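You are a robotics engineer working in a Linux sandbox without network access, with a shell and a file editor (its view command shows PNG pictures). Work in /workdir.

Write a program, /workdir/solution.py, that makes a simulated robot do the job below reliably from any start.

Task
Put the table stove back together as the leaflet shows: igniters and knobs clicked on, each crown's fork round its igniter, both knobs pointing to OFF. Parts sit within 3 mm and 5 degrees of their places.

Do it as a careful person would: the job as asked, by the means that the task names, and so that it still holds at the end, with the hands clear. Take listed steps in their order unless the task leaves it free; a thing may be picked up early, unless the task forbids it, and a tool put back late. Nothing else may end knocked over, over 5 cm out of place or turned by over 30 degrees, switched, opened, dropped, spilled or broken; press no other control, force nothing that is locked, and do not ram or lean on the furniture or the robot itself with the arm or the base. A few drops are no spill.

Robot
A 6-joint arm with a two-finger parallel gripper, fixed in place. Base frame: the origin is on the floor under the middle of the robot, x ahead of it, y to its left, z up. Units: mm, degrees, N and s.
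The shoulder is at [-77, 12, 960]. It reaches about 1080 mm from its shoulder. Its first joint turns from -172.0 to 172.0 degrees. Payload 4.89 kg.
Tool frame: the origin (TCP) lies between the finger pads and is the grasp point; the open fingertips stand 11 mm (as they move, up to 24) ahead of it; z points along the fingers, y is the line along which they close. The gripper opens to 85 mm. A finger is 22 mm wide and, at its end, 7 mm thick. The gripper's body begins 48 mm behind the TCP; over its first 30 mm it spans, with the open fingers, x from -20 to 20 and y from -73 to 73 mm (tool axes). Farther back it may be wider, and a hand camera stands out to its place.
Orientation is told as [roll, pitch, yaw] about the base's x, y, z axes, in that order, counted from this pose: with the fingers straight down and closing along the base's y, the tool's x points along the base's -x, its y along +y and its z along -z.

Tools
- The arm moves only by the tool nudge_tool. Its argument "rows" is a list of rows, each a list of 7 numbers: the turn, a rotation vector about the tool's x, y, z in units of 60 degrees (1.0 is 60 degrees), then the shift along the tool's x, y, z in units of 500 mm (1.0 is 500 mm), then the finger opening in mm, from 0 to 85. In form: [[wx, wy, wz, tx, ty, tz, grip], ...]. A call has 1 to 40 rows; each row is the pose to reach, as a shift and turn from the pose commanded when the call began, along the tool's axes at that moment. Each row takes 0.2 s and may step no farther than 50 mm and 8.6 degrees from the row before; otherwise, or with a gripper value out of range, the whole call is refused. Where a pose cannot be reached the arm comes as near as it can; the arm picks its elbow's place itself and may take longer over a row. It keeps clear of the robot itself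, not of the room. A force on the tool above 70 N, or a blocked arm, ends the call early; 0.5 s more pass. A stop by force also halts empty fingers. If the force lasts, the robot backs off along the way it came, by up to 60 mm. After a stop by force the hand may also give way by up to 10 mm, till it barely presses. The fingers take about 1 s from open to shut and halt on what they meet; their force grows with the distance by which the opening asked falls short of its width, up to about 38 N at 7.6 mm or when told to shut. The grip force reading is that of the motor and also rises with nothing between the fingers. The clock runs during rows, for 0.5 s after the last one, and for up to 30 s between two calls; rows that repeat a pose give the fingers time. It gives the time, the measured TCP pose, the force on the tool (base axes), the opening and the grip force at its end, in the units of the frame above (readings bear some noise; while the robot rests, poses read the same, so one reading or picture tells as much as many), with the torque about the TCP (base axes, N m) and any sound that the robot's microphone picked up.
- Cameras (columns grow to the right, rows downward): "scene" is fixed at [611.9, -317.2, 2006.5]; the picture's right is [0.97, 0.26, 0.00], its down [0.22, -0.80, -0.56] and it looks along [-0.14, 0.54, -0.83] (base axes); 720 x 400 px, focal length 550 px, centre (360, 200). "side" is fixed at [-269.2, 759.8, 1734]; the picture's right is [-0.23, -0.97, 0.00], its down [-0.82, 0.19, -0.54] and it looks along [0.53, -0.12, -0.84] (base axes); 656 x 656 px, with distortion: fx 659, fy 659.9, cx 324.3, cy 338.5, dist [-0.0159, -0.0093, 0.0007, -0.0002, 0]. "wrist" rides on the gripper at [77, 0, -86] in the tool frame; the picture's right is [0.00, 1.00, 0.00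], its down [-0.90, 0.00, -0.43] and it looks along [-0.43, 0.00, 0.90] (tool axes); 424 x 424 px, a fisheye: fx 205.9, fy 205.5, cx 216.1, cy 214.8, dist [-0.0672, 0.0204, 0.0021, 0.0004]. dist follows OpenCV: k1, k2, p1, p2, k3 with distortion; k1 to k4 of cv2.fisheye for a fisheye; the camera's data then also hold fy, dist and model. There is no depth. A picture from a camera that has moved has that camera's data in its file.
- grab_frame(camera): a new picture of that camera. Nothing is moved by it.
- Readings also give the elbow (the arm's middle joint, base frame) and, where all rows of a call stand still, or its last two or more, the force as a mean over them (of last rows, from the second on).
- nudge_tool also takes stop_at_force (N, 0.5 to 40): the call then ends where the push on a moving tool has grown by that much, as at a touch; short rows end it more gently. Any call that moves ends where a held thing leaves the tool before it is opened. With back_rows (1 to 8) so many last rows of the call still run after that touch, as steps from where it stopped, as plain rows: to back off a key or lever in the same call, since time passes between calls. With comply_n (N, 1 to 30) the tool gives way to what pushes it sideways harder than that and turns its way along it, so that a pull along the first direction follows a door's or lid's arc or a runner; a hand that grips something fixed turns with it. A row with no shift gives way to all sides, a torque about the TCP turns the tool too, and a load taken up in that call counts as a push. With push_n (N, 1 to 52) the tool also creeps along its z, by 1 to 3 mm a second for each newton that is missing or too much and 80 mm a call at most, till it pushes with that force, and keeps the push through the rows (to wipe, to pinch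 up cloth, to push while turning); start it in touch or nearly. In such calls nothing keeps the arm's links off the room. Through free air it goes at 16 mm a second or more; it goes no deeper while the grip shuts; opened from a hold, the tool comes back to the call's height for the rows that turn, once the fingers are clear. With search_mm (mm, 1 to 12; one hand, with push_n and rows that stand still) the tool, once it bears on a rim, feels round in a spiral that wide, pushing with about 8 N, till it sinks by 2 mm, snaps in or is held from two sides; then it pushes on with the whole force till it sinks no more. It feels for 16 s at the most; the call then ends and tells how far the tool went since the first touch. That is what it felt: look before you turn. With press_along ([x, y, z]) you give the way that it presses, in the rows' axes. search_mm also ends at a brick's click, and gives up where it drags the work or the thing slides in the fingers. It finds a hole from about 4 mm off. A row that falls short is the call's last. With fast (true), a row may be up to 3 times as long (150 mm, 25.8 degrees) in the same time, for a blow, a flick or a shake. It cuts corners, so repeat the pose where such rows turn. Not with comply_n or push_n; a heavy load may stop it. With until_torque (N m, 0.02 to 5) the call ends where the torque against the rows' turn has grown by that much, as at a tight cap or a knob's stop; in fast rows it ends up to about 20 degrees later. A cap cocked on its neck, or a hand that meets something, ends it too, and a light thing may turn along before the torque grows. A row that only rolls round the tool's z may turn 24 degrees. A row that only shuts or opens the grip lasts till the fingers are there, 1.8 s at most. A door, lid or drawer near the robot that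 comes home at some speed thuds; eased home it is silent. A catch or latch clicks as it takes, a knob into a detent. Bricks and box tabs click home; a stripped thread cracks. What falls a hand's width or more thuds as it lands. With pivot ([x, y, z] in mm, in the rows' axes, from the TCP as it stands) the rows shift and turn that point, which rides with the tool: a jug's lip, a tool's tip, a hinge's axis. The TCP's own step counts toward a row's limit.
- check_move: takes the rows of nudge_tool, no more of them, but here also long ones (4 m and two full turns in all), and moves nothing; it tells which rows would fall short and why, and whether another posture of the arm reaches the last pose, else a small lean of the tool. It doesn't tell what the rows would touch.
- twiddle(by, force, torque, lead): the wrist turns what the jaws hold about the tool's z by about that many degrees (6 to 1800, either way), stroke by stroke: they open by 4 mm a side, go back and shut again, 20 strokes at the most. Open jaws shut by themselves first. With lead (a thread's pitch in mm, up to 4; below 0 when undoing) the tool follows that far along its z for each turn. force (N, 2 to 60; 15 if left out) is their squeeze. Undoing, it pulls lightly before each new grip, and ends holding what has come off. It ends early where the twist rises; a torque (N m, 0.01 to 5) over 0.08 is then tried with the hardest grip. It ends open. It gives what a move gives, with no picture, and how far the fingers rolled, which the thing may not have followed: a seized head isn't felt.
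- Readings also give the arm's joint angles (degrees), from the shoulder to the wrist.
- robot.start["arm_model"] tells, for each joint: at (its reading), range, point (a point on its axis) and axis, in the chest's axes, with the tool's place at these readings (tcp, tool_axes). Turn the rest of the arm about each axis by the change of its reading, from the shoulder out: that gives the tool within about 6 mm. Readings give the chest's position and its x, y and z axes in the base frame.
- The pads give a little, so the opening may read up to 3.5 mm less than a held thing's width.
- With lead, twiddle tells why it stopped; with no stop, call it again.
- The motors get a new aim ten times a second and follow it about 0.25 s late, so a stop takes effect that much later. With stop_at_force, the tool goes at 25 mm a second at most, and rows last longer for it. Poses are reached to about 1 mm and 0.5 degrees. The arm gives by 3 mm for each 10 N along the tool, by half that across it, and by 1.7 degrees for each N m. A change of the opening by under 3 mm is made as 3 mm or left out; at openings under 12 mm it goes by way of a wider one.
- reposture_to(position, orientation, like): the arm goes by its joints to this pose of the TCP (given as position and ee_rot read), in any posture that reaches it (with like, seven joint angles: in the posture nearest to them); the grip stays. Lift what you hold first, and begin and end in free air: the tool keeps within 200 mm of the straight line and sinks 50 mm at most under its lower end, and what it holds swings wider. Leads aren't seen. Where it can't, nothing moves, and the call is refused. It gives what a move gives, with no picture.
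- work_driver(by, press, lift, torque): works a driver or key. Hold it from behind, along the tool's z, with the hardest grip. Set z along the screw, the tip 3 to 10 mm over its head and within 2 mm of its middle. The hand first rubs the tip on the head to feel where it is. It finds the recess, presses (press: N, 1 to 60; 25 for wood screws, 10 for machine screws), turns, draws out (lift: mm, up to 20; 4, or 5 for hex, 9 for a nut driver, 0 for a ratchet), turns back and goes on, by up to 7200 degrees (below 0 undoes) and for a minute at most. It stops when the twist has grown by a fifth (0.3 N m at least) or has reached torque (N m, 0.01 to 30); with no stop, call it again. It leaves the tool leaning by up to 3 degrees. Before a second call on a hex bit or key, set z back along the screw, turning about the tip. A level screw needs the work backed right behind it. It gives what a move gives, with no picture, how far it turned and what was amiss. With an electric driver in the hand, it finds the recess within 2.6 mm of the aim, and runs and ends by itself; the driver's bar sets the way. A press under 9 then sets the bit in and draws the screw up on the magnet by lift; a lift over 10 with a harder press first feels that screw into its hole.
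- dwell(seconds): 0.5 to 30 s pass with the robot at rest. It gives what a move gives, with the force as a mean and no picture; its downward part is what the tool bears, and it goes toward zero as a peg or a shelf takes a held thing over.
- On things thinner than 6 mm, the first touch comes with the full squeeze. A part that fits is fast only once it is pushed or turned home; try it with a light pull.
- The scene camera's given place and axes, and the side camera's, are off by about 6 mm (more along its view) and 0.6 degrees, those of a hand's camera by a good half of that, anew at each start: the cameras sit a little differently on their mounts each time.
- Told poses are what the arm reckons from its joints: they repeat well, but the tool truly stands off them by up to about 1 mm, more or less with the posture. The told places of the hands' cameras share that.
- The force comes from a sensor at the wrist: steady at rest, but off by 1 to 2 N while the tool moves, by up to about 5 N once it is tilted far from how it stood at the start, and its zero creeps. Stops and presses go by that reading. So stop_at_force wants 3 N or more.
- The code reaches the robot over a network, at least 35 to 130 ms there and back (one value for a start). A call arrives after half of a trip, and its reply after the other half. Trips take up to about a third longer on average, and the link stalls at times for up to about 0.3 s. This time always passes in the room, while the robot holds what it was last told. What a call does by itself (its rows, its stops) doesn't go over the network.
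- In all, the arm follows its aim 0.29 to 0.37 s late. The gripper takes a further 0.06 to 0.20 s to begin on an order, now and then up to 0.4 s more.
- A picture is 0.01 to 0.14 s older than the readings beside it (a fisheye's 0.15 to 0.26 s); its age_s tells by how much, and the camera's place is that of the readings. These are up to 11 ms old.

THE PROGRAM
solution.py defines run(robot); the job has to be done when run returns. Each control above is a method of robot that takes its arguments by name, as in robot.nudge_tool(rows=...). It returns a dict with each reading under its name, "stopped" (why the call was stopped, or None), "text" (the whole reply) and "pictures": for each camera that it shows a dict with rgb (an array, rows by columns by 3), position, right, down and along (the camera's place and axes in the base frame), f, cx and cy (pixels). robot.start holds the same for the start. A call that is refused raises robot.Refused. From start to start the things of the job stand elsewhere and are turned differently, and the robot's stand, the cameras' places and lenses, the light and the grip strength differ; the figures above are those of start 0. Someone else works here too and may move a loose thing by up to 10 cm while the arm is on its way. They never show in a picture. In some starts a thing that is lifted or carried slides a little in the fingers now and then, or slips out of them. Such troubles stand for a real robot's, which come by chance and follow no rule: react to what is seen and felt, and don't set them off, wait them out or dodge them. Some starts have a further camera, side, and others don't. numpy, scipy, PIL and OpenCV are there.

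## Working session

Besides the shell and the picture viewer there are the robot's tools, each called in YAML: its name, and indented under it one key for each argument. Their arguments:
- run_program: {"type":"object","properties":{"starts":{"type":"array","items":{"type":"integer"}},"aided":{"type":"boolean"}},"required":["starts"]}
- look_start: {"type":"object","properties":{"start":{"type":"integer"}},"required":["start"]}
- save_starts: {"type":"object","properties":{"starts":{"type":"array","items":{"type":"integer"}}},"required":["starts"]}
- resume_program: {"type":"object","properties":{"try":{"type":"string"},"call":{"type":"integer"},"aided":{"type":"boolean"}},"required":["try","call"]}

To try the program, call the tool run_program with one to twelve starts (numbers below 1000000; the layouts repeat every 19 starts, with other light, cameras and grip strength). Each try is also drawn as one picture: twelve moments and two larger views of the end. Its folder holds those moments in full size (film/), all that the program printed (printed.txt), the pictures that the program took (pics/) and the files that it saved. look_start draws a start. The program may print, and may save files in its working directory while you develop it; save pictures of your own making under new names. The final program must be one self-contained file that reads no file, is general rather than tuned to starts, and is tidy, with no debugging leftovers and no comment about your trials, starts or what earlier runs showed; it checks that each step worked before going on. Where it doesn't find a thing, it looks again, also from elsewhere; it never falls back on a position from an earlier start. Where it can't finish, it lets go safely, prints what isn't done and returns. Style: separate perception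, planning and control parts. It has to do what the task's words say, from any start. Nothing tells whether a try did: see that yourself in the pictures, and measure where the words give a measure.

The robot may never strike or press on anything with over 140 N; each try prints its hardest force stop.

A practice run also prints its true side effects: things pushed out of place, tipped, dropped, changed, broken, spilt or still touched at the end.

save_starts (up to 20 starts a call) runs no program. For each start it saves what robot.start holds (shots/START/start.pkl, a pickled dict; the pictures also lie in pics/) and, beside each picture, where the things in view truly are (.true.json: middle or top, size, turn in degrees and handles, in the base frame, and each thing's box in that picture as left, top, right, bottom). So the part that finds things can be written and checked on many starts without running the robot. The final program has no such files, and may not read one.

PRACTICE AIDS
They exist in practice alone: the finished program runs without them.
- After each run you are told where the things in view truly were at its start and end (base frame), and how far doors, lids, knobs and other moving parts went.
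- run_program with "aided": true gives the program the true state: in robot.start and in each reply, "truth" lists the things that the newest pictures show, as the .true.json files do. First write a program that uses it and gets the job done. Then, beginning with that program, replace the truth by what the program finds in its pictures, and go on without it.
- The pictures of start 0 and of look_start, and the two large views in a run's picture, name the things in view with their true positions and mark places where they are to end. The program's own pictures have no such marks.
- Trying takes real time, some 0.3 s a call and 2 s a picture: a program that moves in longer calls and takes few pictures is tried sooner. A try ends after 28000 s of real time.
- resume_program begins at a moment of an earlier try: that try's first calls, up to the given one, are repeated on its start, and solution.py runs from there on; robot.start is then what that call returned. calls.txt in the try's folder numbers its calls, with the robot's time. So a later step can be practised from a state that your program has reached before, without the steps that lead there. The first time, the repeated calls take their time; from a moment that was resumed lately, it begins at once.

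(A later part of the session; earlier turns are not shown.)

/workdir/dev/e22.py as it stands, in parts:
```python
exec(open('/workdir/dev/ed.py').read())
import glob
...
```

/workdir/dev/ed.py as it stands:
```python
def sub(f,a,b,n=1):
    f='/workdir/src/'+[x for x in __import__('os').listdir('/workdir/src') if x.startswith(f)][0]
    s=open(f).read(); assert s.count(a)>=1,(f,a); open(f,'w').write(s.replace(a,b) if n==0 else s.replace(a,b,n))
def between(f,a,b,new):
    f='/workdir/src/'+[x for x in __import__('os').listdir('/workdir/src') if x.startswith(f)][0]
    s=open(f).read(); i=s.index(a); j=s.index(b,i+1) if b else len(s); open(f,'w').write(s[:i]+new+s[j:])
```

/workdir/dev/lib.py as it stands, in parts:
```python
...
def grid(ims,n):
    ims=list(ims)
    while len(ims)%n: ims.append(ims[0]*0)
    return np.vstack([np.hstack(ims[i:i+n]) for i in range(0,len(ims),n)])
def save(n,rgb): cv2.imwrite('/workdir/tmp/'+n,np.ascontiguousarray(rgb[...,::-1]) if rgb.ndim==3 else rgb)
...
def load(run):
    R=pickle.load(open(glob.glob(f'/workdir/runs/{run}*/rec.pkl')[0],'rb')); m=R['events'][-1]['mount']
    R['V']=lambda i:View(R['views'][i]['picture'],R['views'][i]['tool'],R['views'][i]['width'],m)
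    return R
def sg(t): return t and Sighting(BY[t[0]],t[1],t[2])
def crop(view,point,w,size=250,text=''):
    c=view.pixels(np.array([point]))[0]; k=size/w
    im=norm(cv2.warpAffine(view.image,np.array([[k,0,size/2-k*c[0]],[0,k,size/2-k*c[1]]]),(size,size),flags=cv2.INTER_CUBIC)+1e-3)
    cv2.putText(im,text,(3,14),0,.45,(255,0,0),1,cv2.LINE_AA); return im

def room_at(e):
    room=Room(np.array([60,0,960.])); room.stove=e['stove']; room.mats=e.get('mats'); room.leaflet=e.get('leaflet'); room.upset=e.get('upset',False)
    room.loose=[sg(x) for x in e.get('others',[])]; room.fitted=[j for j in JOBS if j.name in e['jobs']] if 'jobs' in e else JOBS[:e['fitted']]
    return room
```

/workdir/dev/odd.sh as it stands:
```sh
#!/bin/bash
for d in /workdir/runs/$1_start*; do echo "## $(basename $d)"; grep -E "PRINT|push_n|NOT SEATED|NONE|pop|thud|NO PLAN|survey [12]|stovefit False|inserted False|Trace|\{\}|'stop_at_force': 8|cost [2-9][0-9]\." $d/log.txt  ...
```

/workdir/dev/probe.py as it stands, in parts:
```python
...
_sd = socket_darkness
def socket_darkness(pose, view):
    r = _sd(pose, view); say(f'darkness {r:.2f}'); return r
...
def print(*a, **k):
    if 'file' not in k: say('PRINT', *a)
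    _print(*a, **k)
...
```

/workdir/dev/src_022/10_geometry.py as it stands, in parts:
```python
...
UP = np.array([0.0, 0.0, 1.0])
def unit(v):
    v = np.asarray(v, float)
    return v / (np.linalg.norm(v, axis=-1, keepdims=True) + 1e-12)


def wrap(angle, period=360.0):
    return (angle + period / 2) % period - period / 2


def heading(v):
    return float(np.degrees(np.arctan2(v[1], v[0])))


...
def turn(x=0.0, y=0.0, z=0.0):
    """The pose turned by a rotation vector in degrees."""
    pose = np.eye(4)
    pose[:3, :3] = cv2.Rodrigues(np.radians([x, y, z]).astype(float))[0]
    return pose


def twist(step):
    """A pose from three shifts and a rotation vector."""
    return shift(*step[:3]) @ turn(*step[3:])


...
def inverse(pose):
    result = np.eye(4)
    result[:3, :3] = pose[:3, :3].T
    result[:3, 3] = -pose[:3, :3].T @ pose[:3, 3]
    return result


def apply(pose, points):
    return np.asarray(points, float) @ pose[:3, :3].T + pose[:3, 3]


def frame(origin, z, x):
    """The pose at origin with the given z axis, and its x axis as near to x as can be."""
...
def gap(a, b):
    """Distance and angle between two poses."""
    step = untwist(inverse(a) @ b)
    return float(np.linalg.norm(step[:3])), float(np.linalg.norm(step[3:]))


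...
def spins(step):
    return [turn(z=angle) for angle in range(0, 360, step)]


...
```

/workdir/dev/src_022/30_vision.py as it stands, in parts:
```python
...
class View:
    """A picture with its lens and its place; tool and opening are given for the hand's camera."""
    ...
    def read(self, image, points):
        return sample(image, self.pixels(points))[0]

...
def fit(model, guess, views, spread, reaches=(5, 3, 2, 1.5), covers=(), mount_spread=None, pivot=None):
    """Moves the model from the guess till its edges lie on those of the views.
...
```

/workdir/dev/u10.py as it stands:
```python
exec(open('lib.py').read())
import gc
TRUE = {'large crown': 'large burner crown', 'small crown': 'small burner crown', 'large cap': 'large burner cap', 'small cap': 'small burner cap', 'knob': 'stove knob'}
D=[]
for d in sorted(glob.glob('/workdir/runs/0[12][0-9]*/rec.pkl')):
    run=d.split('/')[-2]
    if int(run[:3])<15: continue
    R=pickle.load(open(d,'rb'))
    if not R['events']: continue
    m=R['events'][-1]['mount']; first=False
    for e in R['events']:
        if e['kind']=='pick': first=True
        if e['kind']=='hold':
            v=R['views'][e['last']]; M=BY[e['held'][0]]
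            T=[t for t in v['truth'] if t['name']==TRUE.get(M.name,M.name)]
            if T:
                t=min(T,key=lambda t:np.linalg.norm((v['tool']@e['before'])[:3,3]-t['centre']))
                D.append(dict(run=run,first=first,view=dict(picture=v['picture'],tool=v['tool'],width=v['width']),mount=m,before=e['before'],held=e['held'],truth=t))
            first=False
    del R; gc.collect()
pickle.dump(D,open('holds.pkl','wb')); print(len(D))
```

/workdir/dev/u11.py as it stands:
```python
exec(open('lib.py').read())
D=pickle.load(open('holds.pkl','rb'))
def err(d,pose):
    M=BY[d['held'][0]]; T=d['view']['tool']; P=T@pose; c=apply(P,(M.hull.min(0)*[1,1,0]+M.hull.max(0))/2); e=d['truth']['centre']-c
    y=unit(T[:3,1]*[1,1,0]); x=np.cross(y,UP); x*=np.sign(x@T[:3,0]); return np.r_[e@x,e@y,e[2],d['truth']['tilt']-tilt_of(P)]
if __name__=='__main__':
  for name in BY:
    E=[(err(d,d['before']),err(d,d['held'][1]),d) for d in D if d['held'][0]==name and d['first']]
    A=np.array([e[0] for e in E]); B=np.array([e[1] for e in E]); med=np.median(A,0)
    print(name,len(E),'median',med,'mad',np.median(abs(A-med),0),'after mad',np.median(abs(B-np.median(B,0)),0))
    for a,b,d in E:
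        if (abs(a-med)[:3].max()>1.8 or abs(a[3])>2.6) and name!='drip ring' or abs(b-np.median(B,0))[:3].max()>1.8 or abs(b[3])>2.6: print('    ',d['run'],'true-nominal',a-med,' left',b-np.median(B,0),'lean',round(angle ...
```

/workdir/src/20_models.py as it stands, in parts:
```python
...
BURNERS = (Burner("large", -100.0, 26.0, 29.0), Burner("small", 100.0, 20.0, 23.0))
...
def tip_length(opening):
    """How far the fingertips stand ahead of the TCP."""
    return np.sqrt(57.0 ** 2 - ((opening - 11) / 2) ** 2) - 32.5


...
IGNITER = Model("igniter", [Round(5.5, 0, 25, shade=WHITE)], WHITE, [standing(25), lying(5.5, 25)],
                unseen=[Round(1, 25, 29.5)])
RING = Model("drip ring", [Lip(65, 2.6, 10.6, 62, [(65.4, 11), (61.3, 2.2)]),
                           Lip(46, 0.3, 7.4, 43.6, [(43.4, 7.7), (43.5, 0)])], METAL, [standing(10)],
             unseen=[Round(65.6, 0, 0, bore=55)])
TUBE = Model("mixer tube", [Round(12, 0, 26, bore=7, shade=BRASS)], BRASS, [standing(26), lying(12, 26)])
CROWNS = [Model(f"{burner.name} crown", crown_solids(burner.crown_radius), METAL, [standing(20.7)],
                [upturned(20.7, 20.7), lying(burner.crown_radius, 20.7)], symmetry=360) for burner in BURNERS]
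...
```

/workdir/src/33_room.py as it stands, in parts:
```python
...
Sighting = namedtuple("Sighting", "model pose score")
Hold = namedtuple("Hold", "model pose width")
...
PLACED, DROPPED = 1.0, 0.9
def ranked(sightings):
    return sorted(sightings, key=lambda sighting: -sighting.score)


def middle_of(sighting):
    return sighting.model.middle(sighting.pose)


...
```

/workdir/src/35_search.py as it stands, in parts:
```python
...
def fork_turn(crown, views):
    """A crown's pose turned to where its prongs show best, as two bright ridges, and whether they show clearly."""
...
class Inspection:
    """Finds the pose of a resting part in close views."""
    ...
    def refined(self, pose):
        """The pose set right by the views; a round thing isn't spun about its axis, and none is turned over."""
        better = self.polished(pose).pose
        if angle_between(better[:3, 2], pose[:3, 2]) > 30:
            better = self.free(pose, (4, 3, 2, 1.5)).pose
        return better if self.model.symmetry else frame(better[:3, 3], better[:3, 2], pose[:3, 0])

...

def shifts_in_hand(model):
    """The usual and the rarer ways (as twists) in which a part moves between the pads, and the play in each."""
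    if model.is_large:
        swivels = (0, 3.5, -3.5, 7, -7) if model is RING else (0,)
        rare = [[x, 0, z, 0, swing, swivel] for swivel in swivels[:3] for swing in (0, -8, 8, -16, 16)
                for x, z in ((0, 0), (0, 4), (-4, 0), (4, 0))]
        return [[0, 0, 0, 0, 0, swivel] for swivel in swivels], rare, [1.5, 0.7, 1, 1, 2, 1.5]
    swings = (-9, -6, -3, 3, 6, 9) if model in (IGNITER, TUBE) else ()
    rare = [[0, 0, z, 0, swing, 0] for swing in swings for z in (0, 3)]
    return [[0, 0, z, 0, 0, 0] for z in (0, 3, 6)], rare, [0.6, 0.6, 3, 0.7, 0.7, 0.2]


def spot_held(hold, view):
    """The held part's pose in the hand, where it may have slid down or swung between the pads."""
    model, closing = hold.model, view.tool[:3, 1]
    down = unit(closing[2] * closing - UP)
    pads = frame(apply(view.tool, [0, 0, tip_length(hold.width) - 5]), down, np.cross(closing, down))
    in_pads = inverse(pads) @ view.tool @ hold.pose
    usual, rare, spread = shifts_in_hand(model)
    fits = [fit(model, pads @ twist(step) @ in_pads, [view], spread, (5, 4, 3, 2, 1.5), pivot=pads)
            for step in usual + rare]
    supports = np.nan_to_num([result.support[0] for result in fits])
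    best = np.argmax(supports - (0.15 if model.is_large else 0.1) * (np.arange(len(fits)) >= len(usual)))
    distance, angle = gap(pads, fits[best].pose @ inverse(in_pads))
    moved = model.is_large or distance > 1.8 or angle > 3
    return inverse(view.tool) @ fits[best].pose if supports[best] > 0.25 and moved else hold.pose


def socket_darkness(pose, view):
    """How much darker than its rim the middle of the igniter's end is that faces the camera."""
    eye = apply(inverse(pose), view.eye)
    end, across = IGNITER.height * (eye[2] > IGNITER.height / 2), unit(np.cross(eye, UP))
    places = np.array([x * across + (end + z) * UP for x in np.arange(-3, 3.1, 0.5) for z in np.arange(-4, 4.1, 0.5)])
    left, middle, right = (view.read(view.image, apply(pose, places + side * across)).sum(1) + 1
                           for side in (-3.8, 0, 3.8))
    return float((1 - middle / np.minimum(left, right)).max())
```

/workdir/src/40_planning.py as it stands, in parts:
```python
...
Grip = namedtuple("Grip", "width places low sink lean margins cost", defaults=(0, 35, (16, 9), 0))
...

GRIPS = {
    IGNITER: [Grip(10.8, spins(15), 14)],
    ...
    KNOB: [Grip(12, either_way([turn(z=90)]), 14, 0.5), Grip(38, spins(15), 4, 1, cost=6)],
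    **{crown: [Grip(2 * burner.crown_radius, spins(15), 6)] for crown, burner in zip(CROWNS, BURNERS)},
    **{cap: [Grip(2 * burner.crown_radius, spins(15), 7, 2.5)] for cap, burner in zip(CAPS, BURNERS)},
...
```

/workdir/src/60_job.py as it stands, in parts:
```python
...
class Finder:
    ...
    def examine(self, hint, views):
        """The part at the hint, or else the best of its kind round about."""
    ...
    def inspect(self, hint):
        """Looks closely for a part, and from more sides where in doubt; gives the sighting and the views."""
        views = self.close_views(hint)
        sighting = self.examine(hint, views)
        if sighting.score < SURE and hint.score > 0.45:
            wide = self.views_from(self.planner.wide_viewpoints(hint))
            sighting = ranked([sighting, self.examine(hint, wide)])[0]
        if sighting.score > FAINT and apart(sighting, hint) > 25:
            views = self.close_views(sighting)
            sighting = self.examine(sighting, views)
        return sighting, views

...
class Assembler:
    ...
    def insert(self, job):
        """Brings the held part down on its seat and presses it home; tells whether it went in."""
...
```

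```bash
cd /workdir; dev/odd.sh 028 200 | grep -v "w 12.0\|w 38.0"; awk '/===== small burner.s crown/{p=1} /===== large burner.s cap/{exit} p{print}' runs/028_start120/log.txt | cut -c1-235
```

```text
## 028_start113
[235 t531]    call {} [258.6 -75.4  96.7] F [0.4, 0.6, 0.5] w 0.0 stopped in row 4: the held thing left the tool; the commanded pose is now the measured one
[235 t532] PRINT large burner's mixer tube: the mixer tube has slipped out of the fingers
[343 t782]    call {} [-145.2   64.7   89.3] F [0.2, 1.0, 0.2] w 0.0 stopped in row 5: the held thing left the tool; the commanded pose is now the measured one
[343 t784] PRINT large burner's cap: the large cap has slipped out of the fingers
[391 t923]    call {} [168.8 105.9 180.8] F [0.6, 1.0, 0.1] w 11.2 heard: thud | stopped in row 7: the held thing left the tool; the commanded pose is now the measured one
[391 t925] PRINT small burner's cap: the small cap has slipped out of the fingers
[428 t1001]    call {} [419. 123.  49.] F [0.2, 0.1, -0.2] w 0.0 stopped in row 4: the held thing left the tool; the commanded pose is now the measured one
[428 t1002] PRINT large burner's pan support: the pan support has slipped out of the fingers
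[492 t1144]    call {'push_n': 10, 'search_mm': 4} [-101.   -86.2   40. ] F [-0.4, -0.1, 1.0] w 11.9 the tool went since the first touch: [0.0, 1.3, 0.2] | stopped in row 2: it sank and bears again, o
[519 t1213]    call {'push_n': 10, 'search_mm': 4} [ 99.5 -86.3  40.3] F [-0.7, 0.2, 0.7] w 11.9 the tool went since the first touch: [0.4, 0.9, 0.3] | stopped in row 2: it sank and bears again, or is
## 028_start114
[181 t390] PRINT large burner's drip ring: the drip ring has slipped out of the fingers
[200 t456]    call {'push_n': 10, 'search_mm': 4} [-165.1   -5.    27.6] F [0.0, -1.8, 7.6] w 5.5 the tool went since the first touch: [-10.2, 1.1, -1.1]
[207 t484] NOT SEATED drip ring at [-100.6   35.9    4.1] tilt 0 score 0.14 ERR [10.6  0.5 -5.9] truetilt 4
[295 t771] survey 1 23 mats True leaflet True
[564 t1418]    call {'push_n': 10, 'search_mm': 4} [100.  -86.9  39.9] F [-1.0, 0.4, 2.2] w 12.1 the tool went since the first touch: [0.7, 1.2, -9.1] | stopped in row 2: it sank and bears again, or i
## 028_start115
[392 t881]    call {'push_n': 10, 'search_mm': 4} [-100.   -87.    40.2] F [1.2, 0.5, 1.4] w 11.9 the tool went since the first touch: [0.5, 0.4, -8.7] | stopped in row 2: it sank and bears again, or 
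[419 t945]    call {'push_n': 10, 'search_mm': 4} [100.1 -86.5  40. ] F [-1.0, -0.7, 2.8] w 11.9 the tool went since the first touch: [1.1, 0.4, 0.3] | stopped in row 2: it sank and bears again, or is
## 028_start116
[228 t508]    call {} [249.  -56.5  84. ] F [0.0, -0.5, -0.8] w 0.0 stopped in row 4: the held thing left the tool; the commanded pose is now the measured one
[228 t510] PRINT large burner's mixer tube: the mixer tube has slipped out of the fingers
[380 t849] PRINT large burner's pan support: the pan support has slipped out of the fingers
## 028_start117
## 028_start118
[437 t983]    call {'push_n': 10, 'search_mm': 4} [-99.6 -87.2  40.7] F [-1.6, -1.0, 1.8] w 11.9 the tool went since the first touch: [0.9, 0.2, 0.4] | stopped in row 2: it sank and bears again, or is
[465 t1063]    call {'push_n': 10, 'search_mm': 4} [100.  -85.9  39.7] F [-0.2, -0.8, 2.0] w 11.9 the tool went since the first touch: [0.7, 0.7, 0.2] | stopped in row 2: it sank and bears again, or i
## 028_start119
[405 t897]    call {'push_n': 10, 'search_mm': 4} [ 99.9 -14.7  69.2] F [-2.8, -4.4, 2.2] w 6.0 the tool went since the first touch: [-0.8, 0.0, -1.0]
## 028_start120
[250 t591] survey 1 23 mats False leaflet True
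[368 t967]    call {} [253.  -28.4  86.8] F [-0.1, -0.5, -0.5] w 35.6 stopped in row 4: the held thing left the tool; the commanded pose is now the measured one
[368 t968] PRINT small burner's crown: the small crown has slipped out of the fingers
[384 t1027]    call {} [239.2 -33.1  -0.1] F [-0.1, -0.1, -0.4] w 27.5 stopped in row 3: the held thing left the tool; the commanded pose is now the measured one
[384 t1029] PRINT small burner's crown: the small crown has slipped out of the fingers
[456 t1161] inserted False [ 0.1 -1.7 21.5]
[456 t1161] PRINT small burner's crown: it would not go in
[493 t1291] NOT SEATED small crown at [107.6  30.8  27.2] tilt 0 score 0.38 ERR [ 0.6  0.2 -0.6] truetilt 0 dyaw 1.3
[641 t1675]    call {'push_n': 10, 'search_mm': 4} [-101.1  -86.6   40.5] F [-0.2, -1.2, 1.8] w 12.1 the tool went since the first touch: [-0.4, 1.1, 0.2] | stopped in row 2: it sank and bears again, 
[668 t1757]    call {'push_n': 10, 'search_mm': 4} [100.8 -86.   40.5] F [-1.1, -0.2, 2.0] w 12.1 the tool went since the first touch: [1.2, -0.2, 0.4] | stopped in row 2: it sank and bears again, or 
[352 t913] ===== small burner's crown
[359 t924] examine [96, 97] hint 0.64 small crown at [258.2 -21.  -41.6] tilt 0 score 0.52 ERR [-0.2 -0.7 -0.4] truetilt 0 dyaw 0.1 26s
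[359 t924] plan seats=True cost 1.2 graspcost 0.0 open 62 lean 0 posture [494.8 142.3] took 0.5
[367 t967] picked 46.0
[368 t967]    call {} [253.  -28.4  86.8] F [-0.1, -0.5, -0.5] w 35.6 stopped in row 4: the held thing left the tool; the commanded pose is now the measured one
[368 t968] PRINT small burner's crown: the small crown has slipped out of the fingers
[375 t979] examine [99, 100] hint 0.90 small crown at [246.9 -28.7 -41.5] tilt 0 score 0.56 ERR [-0.6 -0.1 -0.3] truetilt 0 dyaw -0.8 47s
[375 t979] plan seats=True cost 0.8 graspcost 0.0 open 62 lean 0 posture [486.4 118.4] took 0.4
[384 t1027]    call {} [239.2 -33.1  -0.1] F [-0.1, -0.1, -0.4] w 27.5 stopped in row 3: the held thing left the tool; the commanded pose is now the measured one
[384 t1029] PRINT small burner's crown: the small crown has slipped out of the fingers
[392 t1041] examine [102, 103] hint 0.90 small crown at [245.  -27.4 -41.6] tilt 0 score 0.57 ERR [-0.   0.1 -0.4] truetilt 0 dyaw -0.3 48s
[392 t1041] plan seats=True cost 0.8 graspcost 0.0 open 62 lean 0 posture [487.4 116.7] took 0.5
[400 t1090] picked 46.0
[404 t1098] hold 105 moved [-0. -0. -0.] [0. 0. 0.] small crown at [99.7 24.9 47.5] tilt 0 score 1.00 ERR [-0.9  0.8  0.7] truetilt 1 dyaw -5.9
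[406 t1099]    call {'stop_at_force': 4} [100.4  36.4  52.2] F [1.7, 0.2, -1.3] w 45.5 stopped in row 9: F
[411 t1107] hold 106 moved [ 0. -0.  0.] [0. 0. 0.] small crown at [100.2  25.5  49.3] tilt 0 score 1.00 ERR [-1.1  0.6 -1.5] truetilt 12 dyaw -7.8
[413 t1108]    call {'stop_at_force': 4} [100.7  35.6  62.2] F [-0.2, -0.1, -1.3] w 45.5 stopped in row 5: F
[418 t1115] hold 107 moved [-0.  0. -0.] [ 0. -0.  0.] small crown at [99.7 25.7 48.2] tilt 0 score 1.00 ERR [-1.4  0.2 -1.6] truetilt 10 dyaw -7.8
[420 t1116]    call {'stop_at_force': 4} [100.1  36.7  56.6] F [2.3, 0.2, -0.1] w 45.5 stopped in row 8: F
[425 t1124] hold 108 moved [-0.  0. -0.] [-0.  0.  0.] small crown at [100.1  24.7  47.8] tilt 0 score 1.00 ERR [-1.8  1.  -2.1] truetilt 13 dyaw -8.8
[427 t1125]    call {'stop_at_force': 4} [100.6  35.9  62.4] F [-0.1, -0.8, -0.7] w 45.1 stopped in row 4: F
[432 t1132] hold 109 moved [-0.  0.  0.] [ 0.  0. -0.] small crown at [99.3 26.3 48.4] tilt 0 score 1.00 ERR [-1.4  0.8 -1.4] truetilt 7 dyaw -10.5
[434 t1133]    call {'stop_at_force': 4} [102.   35.   60.8] F [0.1, -1.0, 0.7] w 45.1 stopped in row 5: F
[439 t1140] hold 110 moved [0.2 0.2 2.1] [ 0.1 -0.2 -0. ] small crown at [99.8 26.2 46.2] tilt 0 score 1.00 ERR [-2.   0.5 -3.6] truetilt 7 dyaw -10.1
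[441 t1141]    call {'stop_at_force': 4} [99.2 36.4 61.2] F [0.2, -0.8, 0.5] w 45.1 stopped in row 6: F
[446 t1148] hold 111 moved [-0. -0.  0.] [-0.  0. -0.] small crown at [100.4  25.1  48.3] tilt 0 score 1.00 ERR [-1.3  1.3 -3.4] truetilt 7 dyaw -10.6
[448 t1149]    call {'stop_at_force': 4} [100.7  37.7  54.6] F [1.1, -0.8, 0.0] w 45.1 stopped in row 9: F
[453 t1157] hold 112 moved [0. 0. 0.] [-0. -0.  0.] small crown at [99.6 25.7 48.8] tilt 0 score 1.00 ERR [-1.6  1.2 -4. ] truetilt 15 dyaw -10.7
[455 t1158]    call {'stop_at_force': 4} [100.9  34.   63.2] F [0.0, -0.2, 0.1] w 44.9 stopped in row 5: F
[456 t1161] inserted False [ 0.1 -1.7 21.5]
[456 t1161] PRINT small burner's crown: it would not go in
[460 t1167]    call {'stop_at_force': 3} [  0.6 -80.4  33.5] F [-0.4, -0.2, 0.6] w 44.9 stopped in row 6: F
[462 t1172] put down small crown at [  4.9 -89.1  13.5] tilt 0 score 1.00 ERR [-149.8  -12.9  -39.3] truetilt 15 dyaw 18.9
[467 t1181] examine [113, 114] hint 1.00 small crown at [ -1.7 -91.7  10.3] tilt 0 score 0.36 ERR [-7.3  4.  -0.4] truetilt 0 dyaw -59.6 89s
[474 t1227] examine [115, 116, 117] hint 1.00 small crown at [  6.7 -89.5  10.4] tilt 0 score 0.36 ERR [ 0.2 -0.5 -0.4] truetilt 0 dyaw 2.6 122s
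[474 t1227] plan seats=True cost 0.0 graspcost 0.0 open 62 lean 0 posture [438.8 -14.1] took 0.4
[481 t1271] picked 46.0
[485 t1276] hold 119 moved [0. 0. 0.] [ 0.  0. -0.] small crown at [99.9 26.  47.5] tilt 0 score 1.00 ERR [-8.3  2.4 -1.2] truetilt 0 dyaw -58.9
[487 t1277]    call {'stop_at_force': 4} [99.7 35.8 47.1] F [0.3, -0.1, 0.2] w 46.0 stopped in row 13: F
[487 t1280] inserted True [-0.4 -0.   0.1]
[493 t1291] NOT SEATED small crown at [107.6  30.8  27.2] tilt 0 score 0.38 ERR [ 0.6  0.2 -0.6] truetilt 0 dyaw 1.3
[497 t1297] examine [122, 123] hint 1.00 small crown at [107.8  30.3  27.2] tilt 0 score 0.36 ERR [ 0.3 -0.3 -0.6] truetilt 0 dyaw 0.5 163s
[503 t1340] examine [124, 125, 126] hint 1.00 small crown at [107.2  30.1  27. ] tilt 0 score 0.36 ERR [-0.2 -0.1 -0.8] truetilt 0 dyaw -1.6 215s
[503 t1340] plan seats=True cost 0.1 graspcost 0.0 open 62 lean 0 posture [550.8  41.2] took 0.5
[510 t1382] picked 46.0
[514 t1387] hold 128 moved [-0. -0.  0.] [-0.  0. -0.] small crown at [100.5  25.6  48.1] tilt 0 score 1.00 ERR [-0.2 -0.5 -0.7] truetilt 0 dyaw 1.0
[516 t1389]    call {'stop_at_force': 4} [100.   35.6  45.1] F [0.3, -0.6, 0.1] w 46.0 stopped in row 12: F
[516 t1392] inserted True [-0.2  0.4  0.7]
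[522 t1401] SEATED small crown at [99.8 26.5 26.9] tilt 0 score 0.41 ERR [ 0.2 -0.5 -0.8] truetilt 0 dyaw 0.2
```

```bash
cd /workdir/dev; cat > u16.py <<'EOF'
exec(open('lib.py').read())
R=load('028_start120'); ims=[]
for e in R['events']:
    if e['kind']=='examine' and e['views'][0] in (102,113,115,122,124):
        g=sg(e['result']); V=[R['V'](i) for i in e['views']]
        t=[t for t in R['views'][e['views'][0]]['truth'] if t['name']=='small burner crown'][0]
        pose,clear=fork_turn(g,V); print(e['views'],'fork err',wrap(heading(pose[:3,0])-t['yaw']),clear,'result',wrap(heading(g.pose[:3,0])-t['yaw']))
        if e['views'][0] in (102,113,115):
            ims+=[crop(v,middle_of(g),130,300,str(i)) for v,i in zip(V,e['views'])]
        if e['views'][0]==102: g0=g; V0=V; room=room_at(e); t0=t
v=R['V'](104); ims.insert(2,crop(v,middle_of(g0),200,300,'104')); v5=R['V'](105); ims.insert(3,crop(v5,apply(v5.tool,[0,0,20]),220,300,'105'))
p=Inspection(g0.model,V0+[v],room).refined(g0.pose); print('refined',wrap(heading(p[:3,0])-t0['yaw']),[t for t in R['views'][104]['truth'] if t['name']=='small burner crown'])
v=R['V'](118); ims.append(crop(v,apply(R['events'][-1]['stove'],[0,-85,10]),200,300,'118'))
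save('u16.png',grid(ims,5))
EOF
python3 u16.py
```

```text
[102, 103] fork err -0.2736358007022943 True result -0.2736358007022943
[113, 114] fork err -59.58387943751772 False result -59.58387943751772
[115, 116, 117] fork err 0.5834479265735126 False result 2.5834479084736017
[122, 123] fork err 0.48049419343760746 False result 0.48049419343760746
[124, 125, 126] fork err 0.40812559747962496 False result -1.5918744213577156
refined 0.12849174146117548 [{'name': 'small burner crown', 'centre': [577.0, 315.0, 758.0], 'size': [46.0, 64.0, 21.0], 'yaw': 76.0, 'tilt': 0, 'foot_top_z': [748.0, 769.0]}]
```

View /workdir/tmp/u16.png

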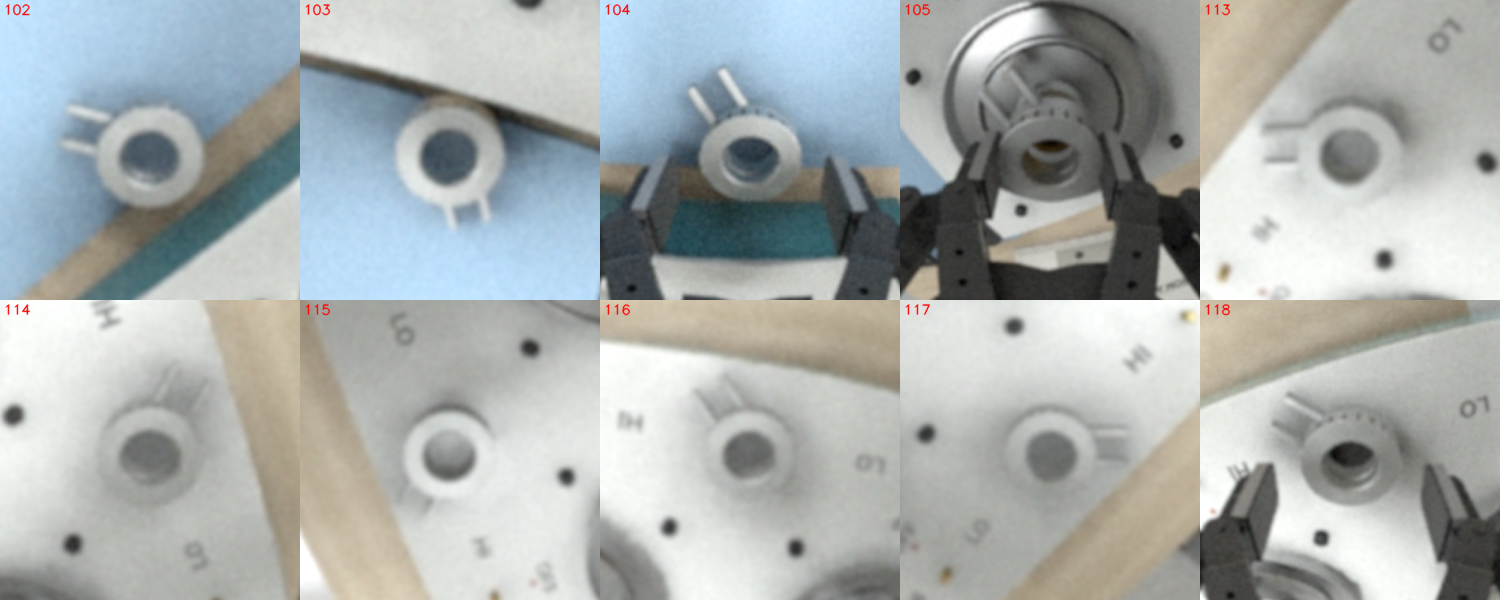

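```bash
cd /workdir/dev; python3 u10.py; cat > u17.py <<'EOF'
exec(open('u11.py').read().split("if __name__")[0])
for name in ('large crown','small crown'):
    for d in [d for d in D if d['held'][0]==name and (d['first'] or d['run']=='028_start120')]:
        v=View(d['view']['picture'],d['view']['tool'],d['view']['width'],d['mount']); M=BY[name]; P=v.tool@d['before']
        tr=wrap(d['truth']['yaw']-heading(P[:3,0]))
        pose,clear=fork_turn(Sighting(M,P,1),[v]); fk=wrap(heading(pose[:3,0])-heading(P[:3,0]))
        fs=[fit(M,P@turn(z=a),[v],[0.6,0.6,2,0.7,0.7,2],(4,3,2,1.5)) for a in (-12,-8,-4,0,4,8,12)]
        b=max(fs,key=lambda r:r.support[0])
        print(d['run'],name[:5],'forkdir %4.0f'%heading(-d['before'][:2,1]),'true %5.1f'%tr,'tilt',d['truth']['tilt'],'| ridge %6.1f'%fk,clear,'| edges %5.1f'%wrap(heading(b.pose[:3,0])-heading(P[:3,0])),np.array([r.support[0] for r in fs]))
EOF
python3 u17.py
```

```text
659
015_start39 large forkdir   45 true  -0.2 tilt 0 | ridge    4.0 True | edges  -3.3 [0.49 0.5  0.52 0.52 0.49 0.49 0.45]
015_start41 large forkdir   15 true  -0.1 tilt 1 | ridge   -2.0 True | edges  -0.0 [0.43 0.49 0.49 0.56 0.47 0.48 0.41]
015_start48 large forkdir  -45 true  -0.7 tilt 0 | ridge   -2.0 True | edges  -0.3 [0.51 0.57 0.63 0.63 0.59 0.55 0.55]
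017_start57 large forkdir   45 true  -0.2 tilt 0 | ridge    4.0 True | edges  -1.8 [0.48 0.52 0.5  0.52 0.5  0.45 0.45]
017_start59 large forkdir   45 true   0.1 tilt 0 | ridge    2.0 True | edges  -6.3 [0.45 0.48 0.48 0.47 0.48 0.44 0.44]
017_start64 large forkdir   45 true   0.1 tilt 0 | ridge    2.0 True | edges  -0.7 [0.4  0.4  0.42 0.43 0.4  0.38 0.38]
017_start67 large forkdir  -45 true   0.1 tilt 0 | ridge   -2.0 True | edges   0.3 [0.52 0.54 0.54 0.65 0.59 0.55 0.56]
017_start68 large forkdir   45 true  -0.2 tilt 0 | ridge    2.0 True | edges  -0.4 [0.5  0.51 0.51 0.52 0.51 0.47 0.47]
018_start62 large forkdir   -0 true  -0.2 tilt 0 | ridge    0.0 True | edges  -0.4 [0.48 0.54 0.54 0.6  0.51 0.5  0.48]
018_start63 large forkdir   45 true  -0.7 tilt 0 | ridge    4.0 True | edges   0.2 [0.45 0.47 0.48 0.49 0.46 0.42 0.42]
018_start65 large forkdir   15 true   0.0 tilt 0 | ridge    0.0 True | edges   0.1 [0.44 0.48 0.48 0.52 0.46 0.45 0.42]
018_start66 large forkdir   45 true  -0.1 tilt 1 | ridge    4.0 True | edges  -6.8 [0.42 0.43 0.43 0.43 0.43 0.4  0.4 ]
018_start69 large forkdir  -45 true  -1.0 tilt 0 | ridge    0.0 False | edges  10.2 [0.44 0.43 0.46 0.45 0.46 0.46 0.48]
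018_start70 large forkdir   45 true   0.2 tilt 1 | ridge    4.0 True | edges  -2.8 [0.46 0.47 0.47 0.44 0.46 0.43 0.43]
019_start71 large forkdir   45 true  -0.3 tilt 0 | ridge    6.0 True | edges  -3.2 [0.47 0.48 0.51 0.49 0.49 0.48 0.44]
019_start72 large forkdir   45 true  -0.0 tilt 0 | ridge    2.0 True | edges -11.1 [0.43 0.42 0.42 0.42 0.43 0.4  0.41]
019_start73 large forkdir   45 true  -0.4 tilt 0 | ridge    4.0 True | edges  -7.1 [0.39 0.39 0.39 0.39 0.39 0.36 0.36]
019_start74 large forkdir   45 true   0.0 tilt 0 | ridge    4.0 True | edges -11.6 [0.43 0.42 0.41 0.43 0.43 0.41 0.4 ]
019_start75 large forkdir   45 true  -0.2 tilt 1 | ridge    2.0 True | edges  -7.2 [0.5  0.53 0.53 0.52 0.5  0.49 0.47]
019_start80 large forkdir  -60 true 100.1 tilt 0 | ridge  -96.0 False | edges  11.8 [0.38 0.38 0.4  0.4  0.39 0.4  0.42]
019_start83 large forkdir   45 true  -0.2 tilt 1 | ridge    2.0 True | edges  -2.1 [0.48 0.49 0.47 0.51 0.49 0.44 0.44]
021_start72 large forkdir   45 true   0.3 tilt 1 | ridge    4.0 True | edges   2.0 [0.41 0.41 0.39 0.39 0.41 0.4  0.37]
021_start80 large forkdir   30 true   0.4 tilt 0 | ridge    2.0 True | edges   0.7 [0.42 0.42 0.41 0.45 0.45 0.39 0.39]
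021_start88 large forkdir  -45 true  -0.8 tilt 1 | ridge    0.0 True | edges  13.9 [0.49 0.51 0.51 0.51 0.52 0.52 0.54]
023_start105 large forkdir  -45 true   0.4 tilt 0 | ridge   -2.0 True | edges   0.1 [0.47 0.5  0.59 0.59 0.59 0.52 0.5 ]
026_start107 large forkdir  -45 true  -0.6 tilt 0 | ridge   12.0 False | edges  14.8 [0.43 0.45 0.46 0.46 0.47 0.45 0.48]
026_start108 large forkdir   45 true   0.1 tilt 0 | ridge    2.0 True | edges  -3.2 [0.47 0.51 0.52 0.51 0.48 0.48 0.45]
026_start109 large forkdir   45 true  -0.1 tilt 0 | ridge    4.0 True | edges  -2.9 [0.47 0.47 0.5  0.5  0.5  0.48 0.46]
026_start110 large forkdir   45 true   0.0 tilt 1 | ridge    4.0 True | edges -11.0 [0.5  0.49 0.48 0.49 0.48 0.45 0.45]
026_start111 large forkdir   45 true   0.4 tilt 0 | ridge    4.0 True | edges  -2.9 [0.49 0.53 0.55 0.53 0.53 0.48 0.48]
026_start112 large forkdir   45 true  -0.7 tilt 1 | ridge    2.0 True | edges  -6.5 [0.5  0.52 0.52 0.52 0.51 0.48 0.47]
028_start113 large forkdir   45 true   0.4 tilt 0 | ridge    4.0 True | edges  -6.1 [0.46 0.47 0.46 0.46 0.46 0.44 0.43]
028_start114 large forkdir   45 true  -0.2 tilt 1 | ridge    2.0 True | edges   0.9 [0.36 0.38 0.38 0.39 0.36 0.34 0.34]
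028_start115 large forkdir   45 true  -0.7 tilt 0 | ridge    6.0 True | edges   4.5 [0.37 0.42 0.44 0.46 0.46 0.35 0.36]
028_start116 large forkdir   45 true   0.2 tilt 1 | ridge    2.0 True | edges  -0.2 [0.44 0.46 0.46 0.47 0.44 0.44 0.42]
028_start117 large forkdir   15 true   0.1 tilt 0 | ridge    0.0 True | edges  -0.1 [0.49 0.53 0.53 0.61 0.52 0.52 0.46]
028_start118 large forkdir   30 true   1.0 tilt 1 | ridge    0.0 True | edges   0.8 [0.43 0.44 0.45 0.5  0.5  0.43 0.4 ]
028_start119 large forkdir   -0 true  -0.1 tilt 0 | ridge    0.0 True | edges  -0.1 [0.47 0.51 0.51 0.59 0.48 0.48 0.44]
028_start120 large forkdir   45 true   0.1 tilt 0 | ridge    4.0 True | edges   1.4 [0.34 0.34 0.34 0.37 0.36 0.31 0.31]
015_start39 small forkdir   15 true   0.2 tilt 0 | ridge   -2.0 True | edges  -0.7 [0.47 0.48 0.58 0.58 0.45 0.45 0.44]
015_start41 small forkdir  -30 true  -0.7 tilt 0 | ridge    2.0 True | edges   1.1 [0.41 0.43 0.43 0.5  0.5  0.44 0.44]
015_start48 small forkdir  -30 true  -0.1 tilt 0 | ridge   -2.0 True | edges  -0.8 [0.39 0.4  0.51 0.5  0.5  0.42 0.42]
017_start57 small forkdir  -30 true  -0.9 tilt 0 | ridge    2.0 True | edges   1.0 [0.42 0.42 0.43 0.5  0.51 0.45 0.45]
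017_start59 small forkdir  -30 true  -0.5 tilt 1 | ridge    2.0 True | edges   1.0 [0.45 0.48 0.49 0.55 0.54 0.5  0.49]
017_start64 small forkdir  -30 true  -0.0 tilt 0 | ridge    2.0 True | edges   1.6 [0.37 0.4  0.4  0.44 0.44 0.41 0.41]
017_start67 small forkdir  -30 true  -0.8 tilt 0 | ridge   -2.0 True | edges  -1.2 [0.39 0.4  0.53 0.53 0.52 0.44 0.44]
017_start68 small forkdir  -30 true  -1.0 tilt 0 | ridge    2.0 True | edges   0.1 [0.42 0.46 0.46 0.52 0.48 0.46 0.46]
018_start62 small forkdir  -30 true  -0.3 tilt 0 | ridge    2.0 True | edges   1.1 [0.4  0.46 0.46 0.53 0.53 0.47 0.47]
018_start63 small forkdir  -30 true  -0.4 tilt 0 | ridge    0.0 True | edges   1.0 [0.41 0.44 0.45 0.51 0.51 0.44 0.44]
018_start65 small forkdir  -30 true  -0.1 tilt 0 | ridge    2.0 True | edges   0.8 [0.4  0.41 0.41 0.47 0.47 0.42 0.41]
018_start66 small forkdir  -30 true  -0.0 tilt 0 | ridge    0.0 True | edges   0.7 [0.38 0.4  0.4  0.46 0.45 0.42 0.39]
018_start69 small forkdir   30 true  -0.6 tilt 0 | ridge    0.0 True | edges   0.0 [0.45 0.46 0.52 0.52 0.52 0.41 0.41]
018_start70 small forkdir  -30 true  -4.8 tilt 1 | ridge   -4.0 True | edges  -5.5 [0.45 0.51 0.5  0.46 0.44 0.41 0.41]
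019_start71 small forkdir  -30 true  -0.1 tilt 1 | ridge    2.0 True | edges   1.4 [0.47 0.48 0.49 0.55 0.55 0.51 0.5 ]
019_start72 small forkdir  -30 true   0.3 tilt 1 | ridge    2.0 True | edges   1.2 [0.38 0.43 0.44 0.49 0.48 0.45 0.43]
019_start73 small forkdir  150 true   0.3 tilt 0 | ridge  -32.0 False | edges  -0.3 [0.38 0.41 0.42 0.42 0.42 0.41 0.41]
019_start74 small forkdir   -0 true   0.1 tilt 0 | ridge    0.0 True | edges   0.6 [0.45 0.46 0.46 0.58 0.57 0.44 0.44]
019_start75 small forkdir  -30 true  -0.2 tilt 1 | ridge    0.0 True | edges   0.9 [0.39 0.45 0.45 0.53 0.52 0.45 0.45]
019_start80 small forkdir -150 true  -0.1 tilt 0 | ridge  142.0 False | edges  -0.8 [0.57 0.57 0.58 0.58 0.57 0.55 0.52]
019_start83 small forkdir  -30 true   0.1 tilt 0 | ridge    2.0 True | edges   0.9 [0.46 0.5  0.5  0.57 0.57 0.51 0.51]
021_start72 small forkdir  -30 true   0.4 tilt 0 | ridge    2.0 True | edges   1.4 [0.37 0.42 0.42 0.47 0.47 0.43 0.42]
021_start80 small forkdir -150 true   0.1 tilt 0 | ridge  142.0 False | edges  -4.2 [0.57 0.58 0.59 0.58 0.57 0.54 0.54]
021_start88 small forkdir  -30 true  -0.0 tilt 0 | ridge    2.0 True | edges   0.8 [0.45 0.47 0.47 0.55 0.54 0.5  0.5 ]
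023_start105 small forkdir  -30 true  -1.0 tilt 0 | ridge   -4.0 True | edges  -1.0 [0.36 0.36 0.5  0.49 0.42 0.39 0.36]
026_start107 small forkdir  -30 true  -1.1 tilt 0 | ridge    0.0 True | edges   0.6 [0.38 0.42 0.47 0.47 0.44 0.47 0.44]
026_start108 small forkdir  -45 true  -0.8 tilt 2 | ridge    0.0 True | edges   7.6 [0.36 0.44 0.44 0.44 0.44 0.43 0.44]
026_start109 small forkdir  -30 true   0.1 tilt 0 | ridge    2.0 True | edges   1.7 [0.43 0.47 0.48 0.53 0.54 0.49 0.5 ]
026_start110 small forkdir  -30 true   0.1 tilt 1 | ridge    2.0 True | edges   1.1 [0.42 0.47 0.47 0.55 0.54 0.5  0.48]
026_start111 small forkdir  150 true   0.3 tilt 0 | ridge  -32.0 False | edges  -0.4 [0.44 0.45 0.47 0.48 0.47 0.46 0.46]
026_start112 small forkdir  -30 true   0.2 tilt 1 | ridge    0.0 True | edges   0.9 [0.43 0.46 0.46 0.55 0.54 0.47 0.47]
028_start113 small forkdir  -30 true   0.2 tilt 0 | ridge    2.0 True | edges   1.3 [0.38 0.44 0.44 0.5  0.5  0.46 0.45]
028_start114 small forkdir   -0 true  -0.7 tilt 0 | ridge    0.0 True | edges  -0.8 [0.45 0.45 0.54 0.54 0.4  0.41 0.4 ]
028_start115 small forkdir  -30 true  -0.8 tilt 0 | ridge    0.0 True | edges   1.0 [0.36 0.41 0.41 0.47 0.44 0.45 0.41]
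028_start116 small forkdir  -30 true  -0.3 tilt 0 | ridge    2.0 True | edges   1.0 [0.43 0.47 0.47 0.53 0.52 0.47 0.48]
028_start117 small forkdir  -30 true   0.4 tilt 1 | ridge    0.0 True | edges   0.8 [0.4  0.42 0.42 0.5  0.49 0.45 0.45]
028_start118 small forkdir -150 true   0.5 tilt 0 | ridge  152.0 False | edges  -4.2 [0.6  0.61 0.62 0.61 0.6  0.59 0.58]
028_start119 small forkdir  -30 true  -0.4 tilt 0 | ridge    0.0 True | edges   0.6 [0.4  0.42 0.42 0.48 0.47 0.45 0.42]
028_start120 small forkdir  -30 true   5.9 tilt 1 | ridge    6.0 True | edges   7.4 [0.28 0.28 0.32 0.33 0.39 0.39 0.36]
028_start120 small forkdir  -30 true   7.8 tilt 12 | ridge   24.0 False | edges  10.5 [0.24 0.24 0.25 0.25 0.26 0.27 0.28]
028_start120 small forkdir  -30 true   7.8 tilt 10 | ridge   24.0 False | edges   8.8 [0.24 0.25 0.25 0.26 0.28 0.29 0.28]
028_start120 small forkdir  -30 true   8.8 tilt 13 | ridge   22.0 False | edges  10.7 [0.23 0.24 0.25 0.24 0.24 0.27 0.28]
028_start120 small forkdir  -30 true  10.5 tilt 7 | ridge   26.0 False | edges  13.7 [0.24 0.26 0.25 0.26 0.29 0.29 0.31]
028_start120 small forkdir  -30 true  10.1 tilt 7 | ridge   14.0 False | edges  14.0 [0.25 0.27 0.26 0.28 0.3  0.3  0.33]
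028_start120 small forkdir  -30 true  10.6 tilt 7 | ridge  158.0 False | edges   8.3 [0.26 0.25 0.27 0.27 0.29 0.29 0.28]
028_start120 small forkdir  -30 true  10.7 tilt 15 | ridge   28.0 False | edges  13.3 [0.22 0.21 0.22 0.22 0.24 0.22 0.24]
028_start120 small forkdir   -0 true  58.9 tilt 0 | ridge   58.0 True | edges  13.4 [0.33 0.33 0.31 0.33 0.33 0.34 0.34]
028_start120 small forkdir  -30 true  -1.0 tilt 0 | ridge    0.0 True | edges   0.3 [0.33 0.35 0.35 0.4  0.39 0.35 0.35]
```

```bash
cd /workdir/dev; python3 - <<'EOF'
exec(open('/workdir/dev/ed.py').read())
between('35','def shifts_in_hand','def socket_darkness','''def shifts_in_hand(model):
    """The ways in which a part may have moved between the pads: the twist, its spread, and a handicap if it is rare."""
    if model.is_large:
        spread, swivels = [1.5, 0.7, 1, 1, 2, 1.5], (0, 3.5, -3.5, 7, -7) if model is RING else (0,)
        return [([0, 0, 0, 0, 0, swivel], spread, 0) for swivel in swivels] + [
            ([x, 0, z, 0, swing, swivel], spread, 0.15) for swivel in swivels[:3] for swing in (0, -8, 8, -16, 16)
            for x, z in ((0, 0), (0, 4), (-4, 0), (4, 0))]
    spread = [0.6, 0.6, 3, 0.7, 0.7, 0.2]
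    ways = [([0, 0, z, 0, 0, 0], spread, 0) for z in (0, 3, 6)]
    if model in (IGNITER, TUBE):
        ways += [([0, 0, z, 0, swing, 0], spread, 0.1) for swing in (-9, -6, -3, 3, 6, 9) for z in (0, 3)]
    if model in CROWNS:
        ways += [([0, 0, 0, 0, swing, swivel], [0.6, 0.6, 2, 0.7, 2, 1.5], 0.06)
                 for swing in (0, -7, 7, -14, 14) for swivel in (0, -5, 5, -10, 10)]
    return ways


def spot_held(hold, view):
    """The held part's pose in the hand, where it may have slid down, swung or swivelled between the pads."""
    model, closing, pose = hold.model, view.tool[:3, 1], view.tool @ hold.pose
    if model in CROWNS:
        turned, clear = fork_turn(Sighting(model, pose, PLACED), [view])
        pose = turned if clear and gap(turned, pose)[1] > 12 else pose
    down = unit(closing[2] * closing - UP)
    pads = frame(apply(view.tool, [0, 0, tip_length(hold.width) - 5]), down, np.cross(closing, down))
    in_pads = inverse(pads) @ pose
    fits = [(fit(model, pads @ twist(step) @ in_pads, [view], spread, (5, 4, 3, 2, 1.5), pivot=pads), handicap)
            for step, spread, handicap in shifts_in_hand(model)]
    best, _ = max(fits, key=lambda pair: np.nan_to_num(pair[0].support[0]) - pair[1])
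    distance, angle = gap(pads, best.pose @ inverse(in_pads))
    moved = model.is_large or distance > 1.8 or angle > 3
    return inverse(view.tool) @ (best.pose if best.support[0] > 0.25 and moved else pose)


''')
sub('60','ranked([sighting, self.examine(hint, wide)])[0]','ranked([self.examine(hint, wide), sighting])[0]')
sub('40','''    **{crown: [Grip(2 * burner.crown_radius, spins(15), 6)] for crown, burner in zip(CROWNS, BURNERS)},''',
'''    **{crown: [Grip(2 * burner.crown_radius, FORK_IN_VIEW, 6), Grip(2 * burner.crown_radius, spins(15), 6, cost=3)]
       for crown, burner in zip(CROWNS, BURNERS)},''')
sub('40','GRIPS = {','''FORK_IN_VIEW = [turn(z=angle) for angle in (75, 90, 105)]
GRIPS = {''')
EOF
cat > u18.py <<'EOF'
exec(open('u11.py').read().split("if __name__")[0])
name=sys.argv[1]
for d in [d for d in D if d['held'][0]==name and (d['first'] or d['run']=='028_start120')]:
    v=View(d['view']['picture'],d['view']['tool'],d['view']['width'],d['mount']); M=BY[name]; P=v.tool@d['before']; t0=time.time()
    p=spot_held(Hold(M,d['before'],d['held'][2]),v); Q=v.tool@p
    a,b=(wrap(d['truth']['yaw']-heading(X[:3,0])) for X in (P,Q))
    if gap(P,Q)[0]>.01 or gap(P,Q)[1]>.01 or abs(a)>2: print(d['run'],'forkdir %4.0f'%heading(-d['before'][:2,1]),'yaw true %.1f left %.1f'%(a,b),err(d,d['before']),err(d,p),'%.1fs'%(time.time()-t0))
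EOF
(python3 u18.py "large crown" > ../tmp/a.txt 2>&1 & python3 u18.py "small crown" > ../tmp/b.txt 2>&1; wait); cat ../tmp/a.txt ../tmp/b.txt
```

```text
019_start80 forkdir  -60 yaw true 100.1 left 100.1 [-8.42  3.08  0.37 -0.3 ] [-8.42  3.08  0.37 -0.3 ] 0.5s
021_start72 forkdir   45 yaw true 0.3 left 0.3 [ 0.11 -0.39 -2.44  0.78] [ 0.07 -0.5   0.63 -0.2 ] 0.6s
026_start109 forkdir   45 yaw true -0.1 left -0.1 [-0.56 -0.57 -2.68 -0.1 ] [-0.35 -0.63  1.42 -0.82] 0.5s
018_start70 forkdir  -30 yaw true -4.8 left 0.9 [ 0.52  0.35 -0.8   0.78] [ 0.15 -0.25 -0.46 -0.01] 0.5s
028_start120 forkdir  -30 yaw true 5.9 left -1.6 [-0.65 -1.05 -0.73  0.55] [ 0.78  0.05  1.24 -2.07] 0.6s
028_start120 forkdir  -30 yaw true 7.8 left -1.0 [-0.92 -0.87  1.48 11.86] [ 0.03  0.32 -0.06  1.38] 0.5s
028_start120 forkdir  -30 yaw true 7.8 left -1.2 [-1.33 -0.53  1.63  9.6 ] [-0.41  0.82  0.43  1.95] 0.5s
028_start120 forkdir  -30 yaw true 8.8 left -0.8 [-1.52 -1.44  2.06 12.78] [0.09 0.01 1.69 0.59] 0.5s
028_start120 forkdir  -30 yaw true 10.5 left -0.5 [-1.18 -1.11  1.36  6.78] [0.2  0.57 1.1  1.07] 0.5s
028_start120 forkdir  -30 yaw true 10.1 left -1.3 [-1.61 -0.87  1.5   6.78] [-0.04  0.63  1.61  1.33] 0.5s
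028_start120 forkdir  -30 yaw true 10.6 left -0.7 [-0.96 -1.57  3.42  6.81] [0.68 0.26 1.41 0.79] 0.5s
028_start120 forkdir  -30 yaw true 10.7 left -0.7 [-1.21 -1.54  3.98 14.81] [-0.12  0.32 -0.29  1.19] 0.6s
028_start120 forkdir   -0 yaw true 58.9 left 0.9 [-4.14 -7.56  1.22 -0.2 ] [ 0.09  0.07  1.19 -0.2 ] 0.5s
```

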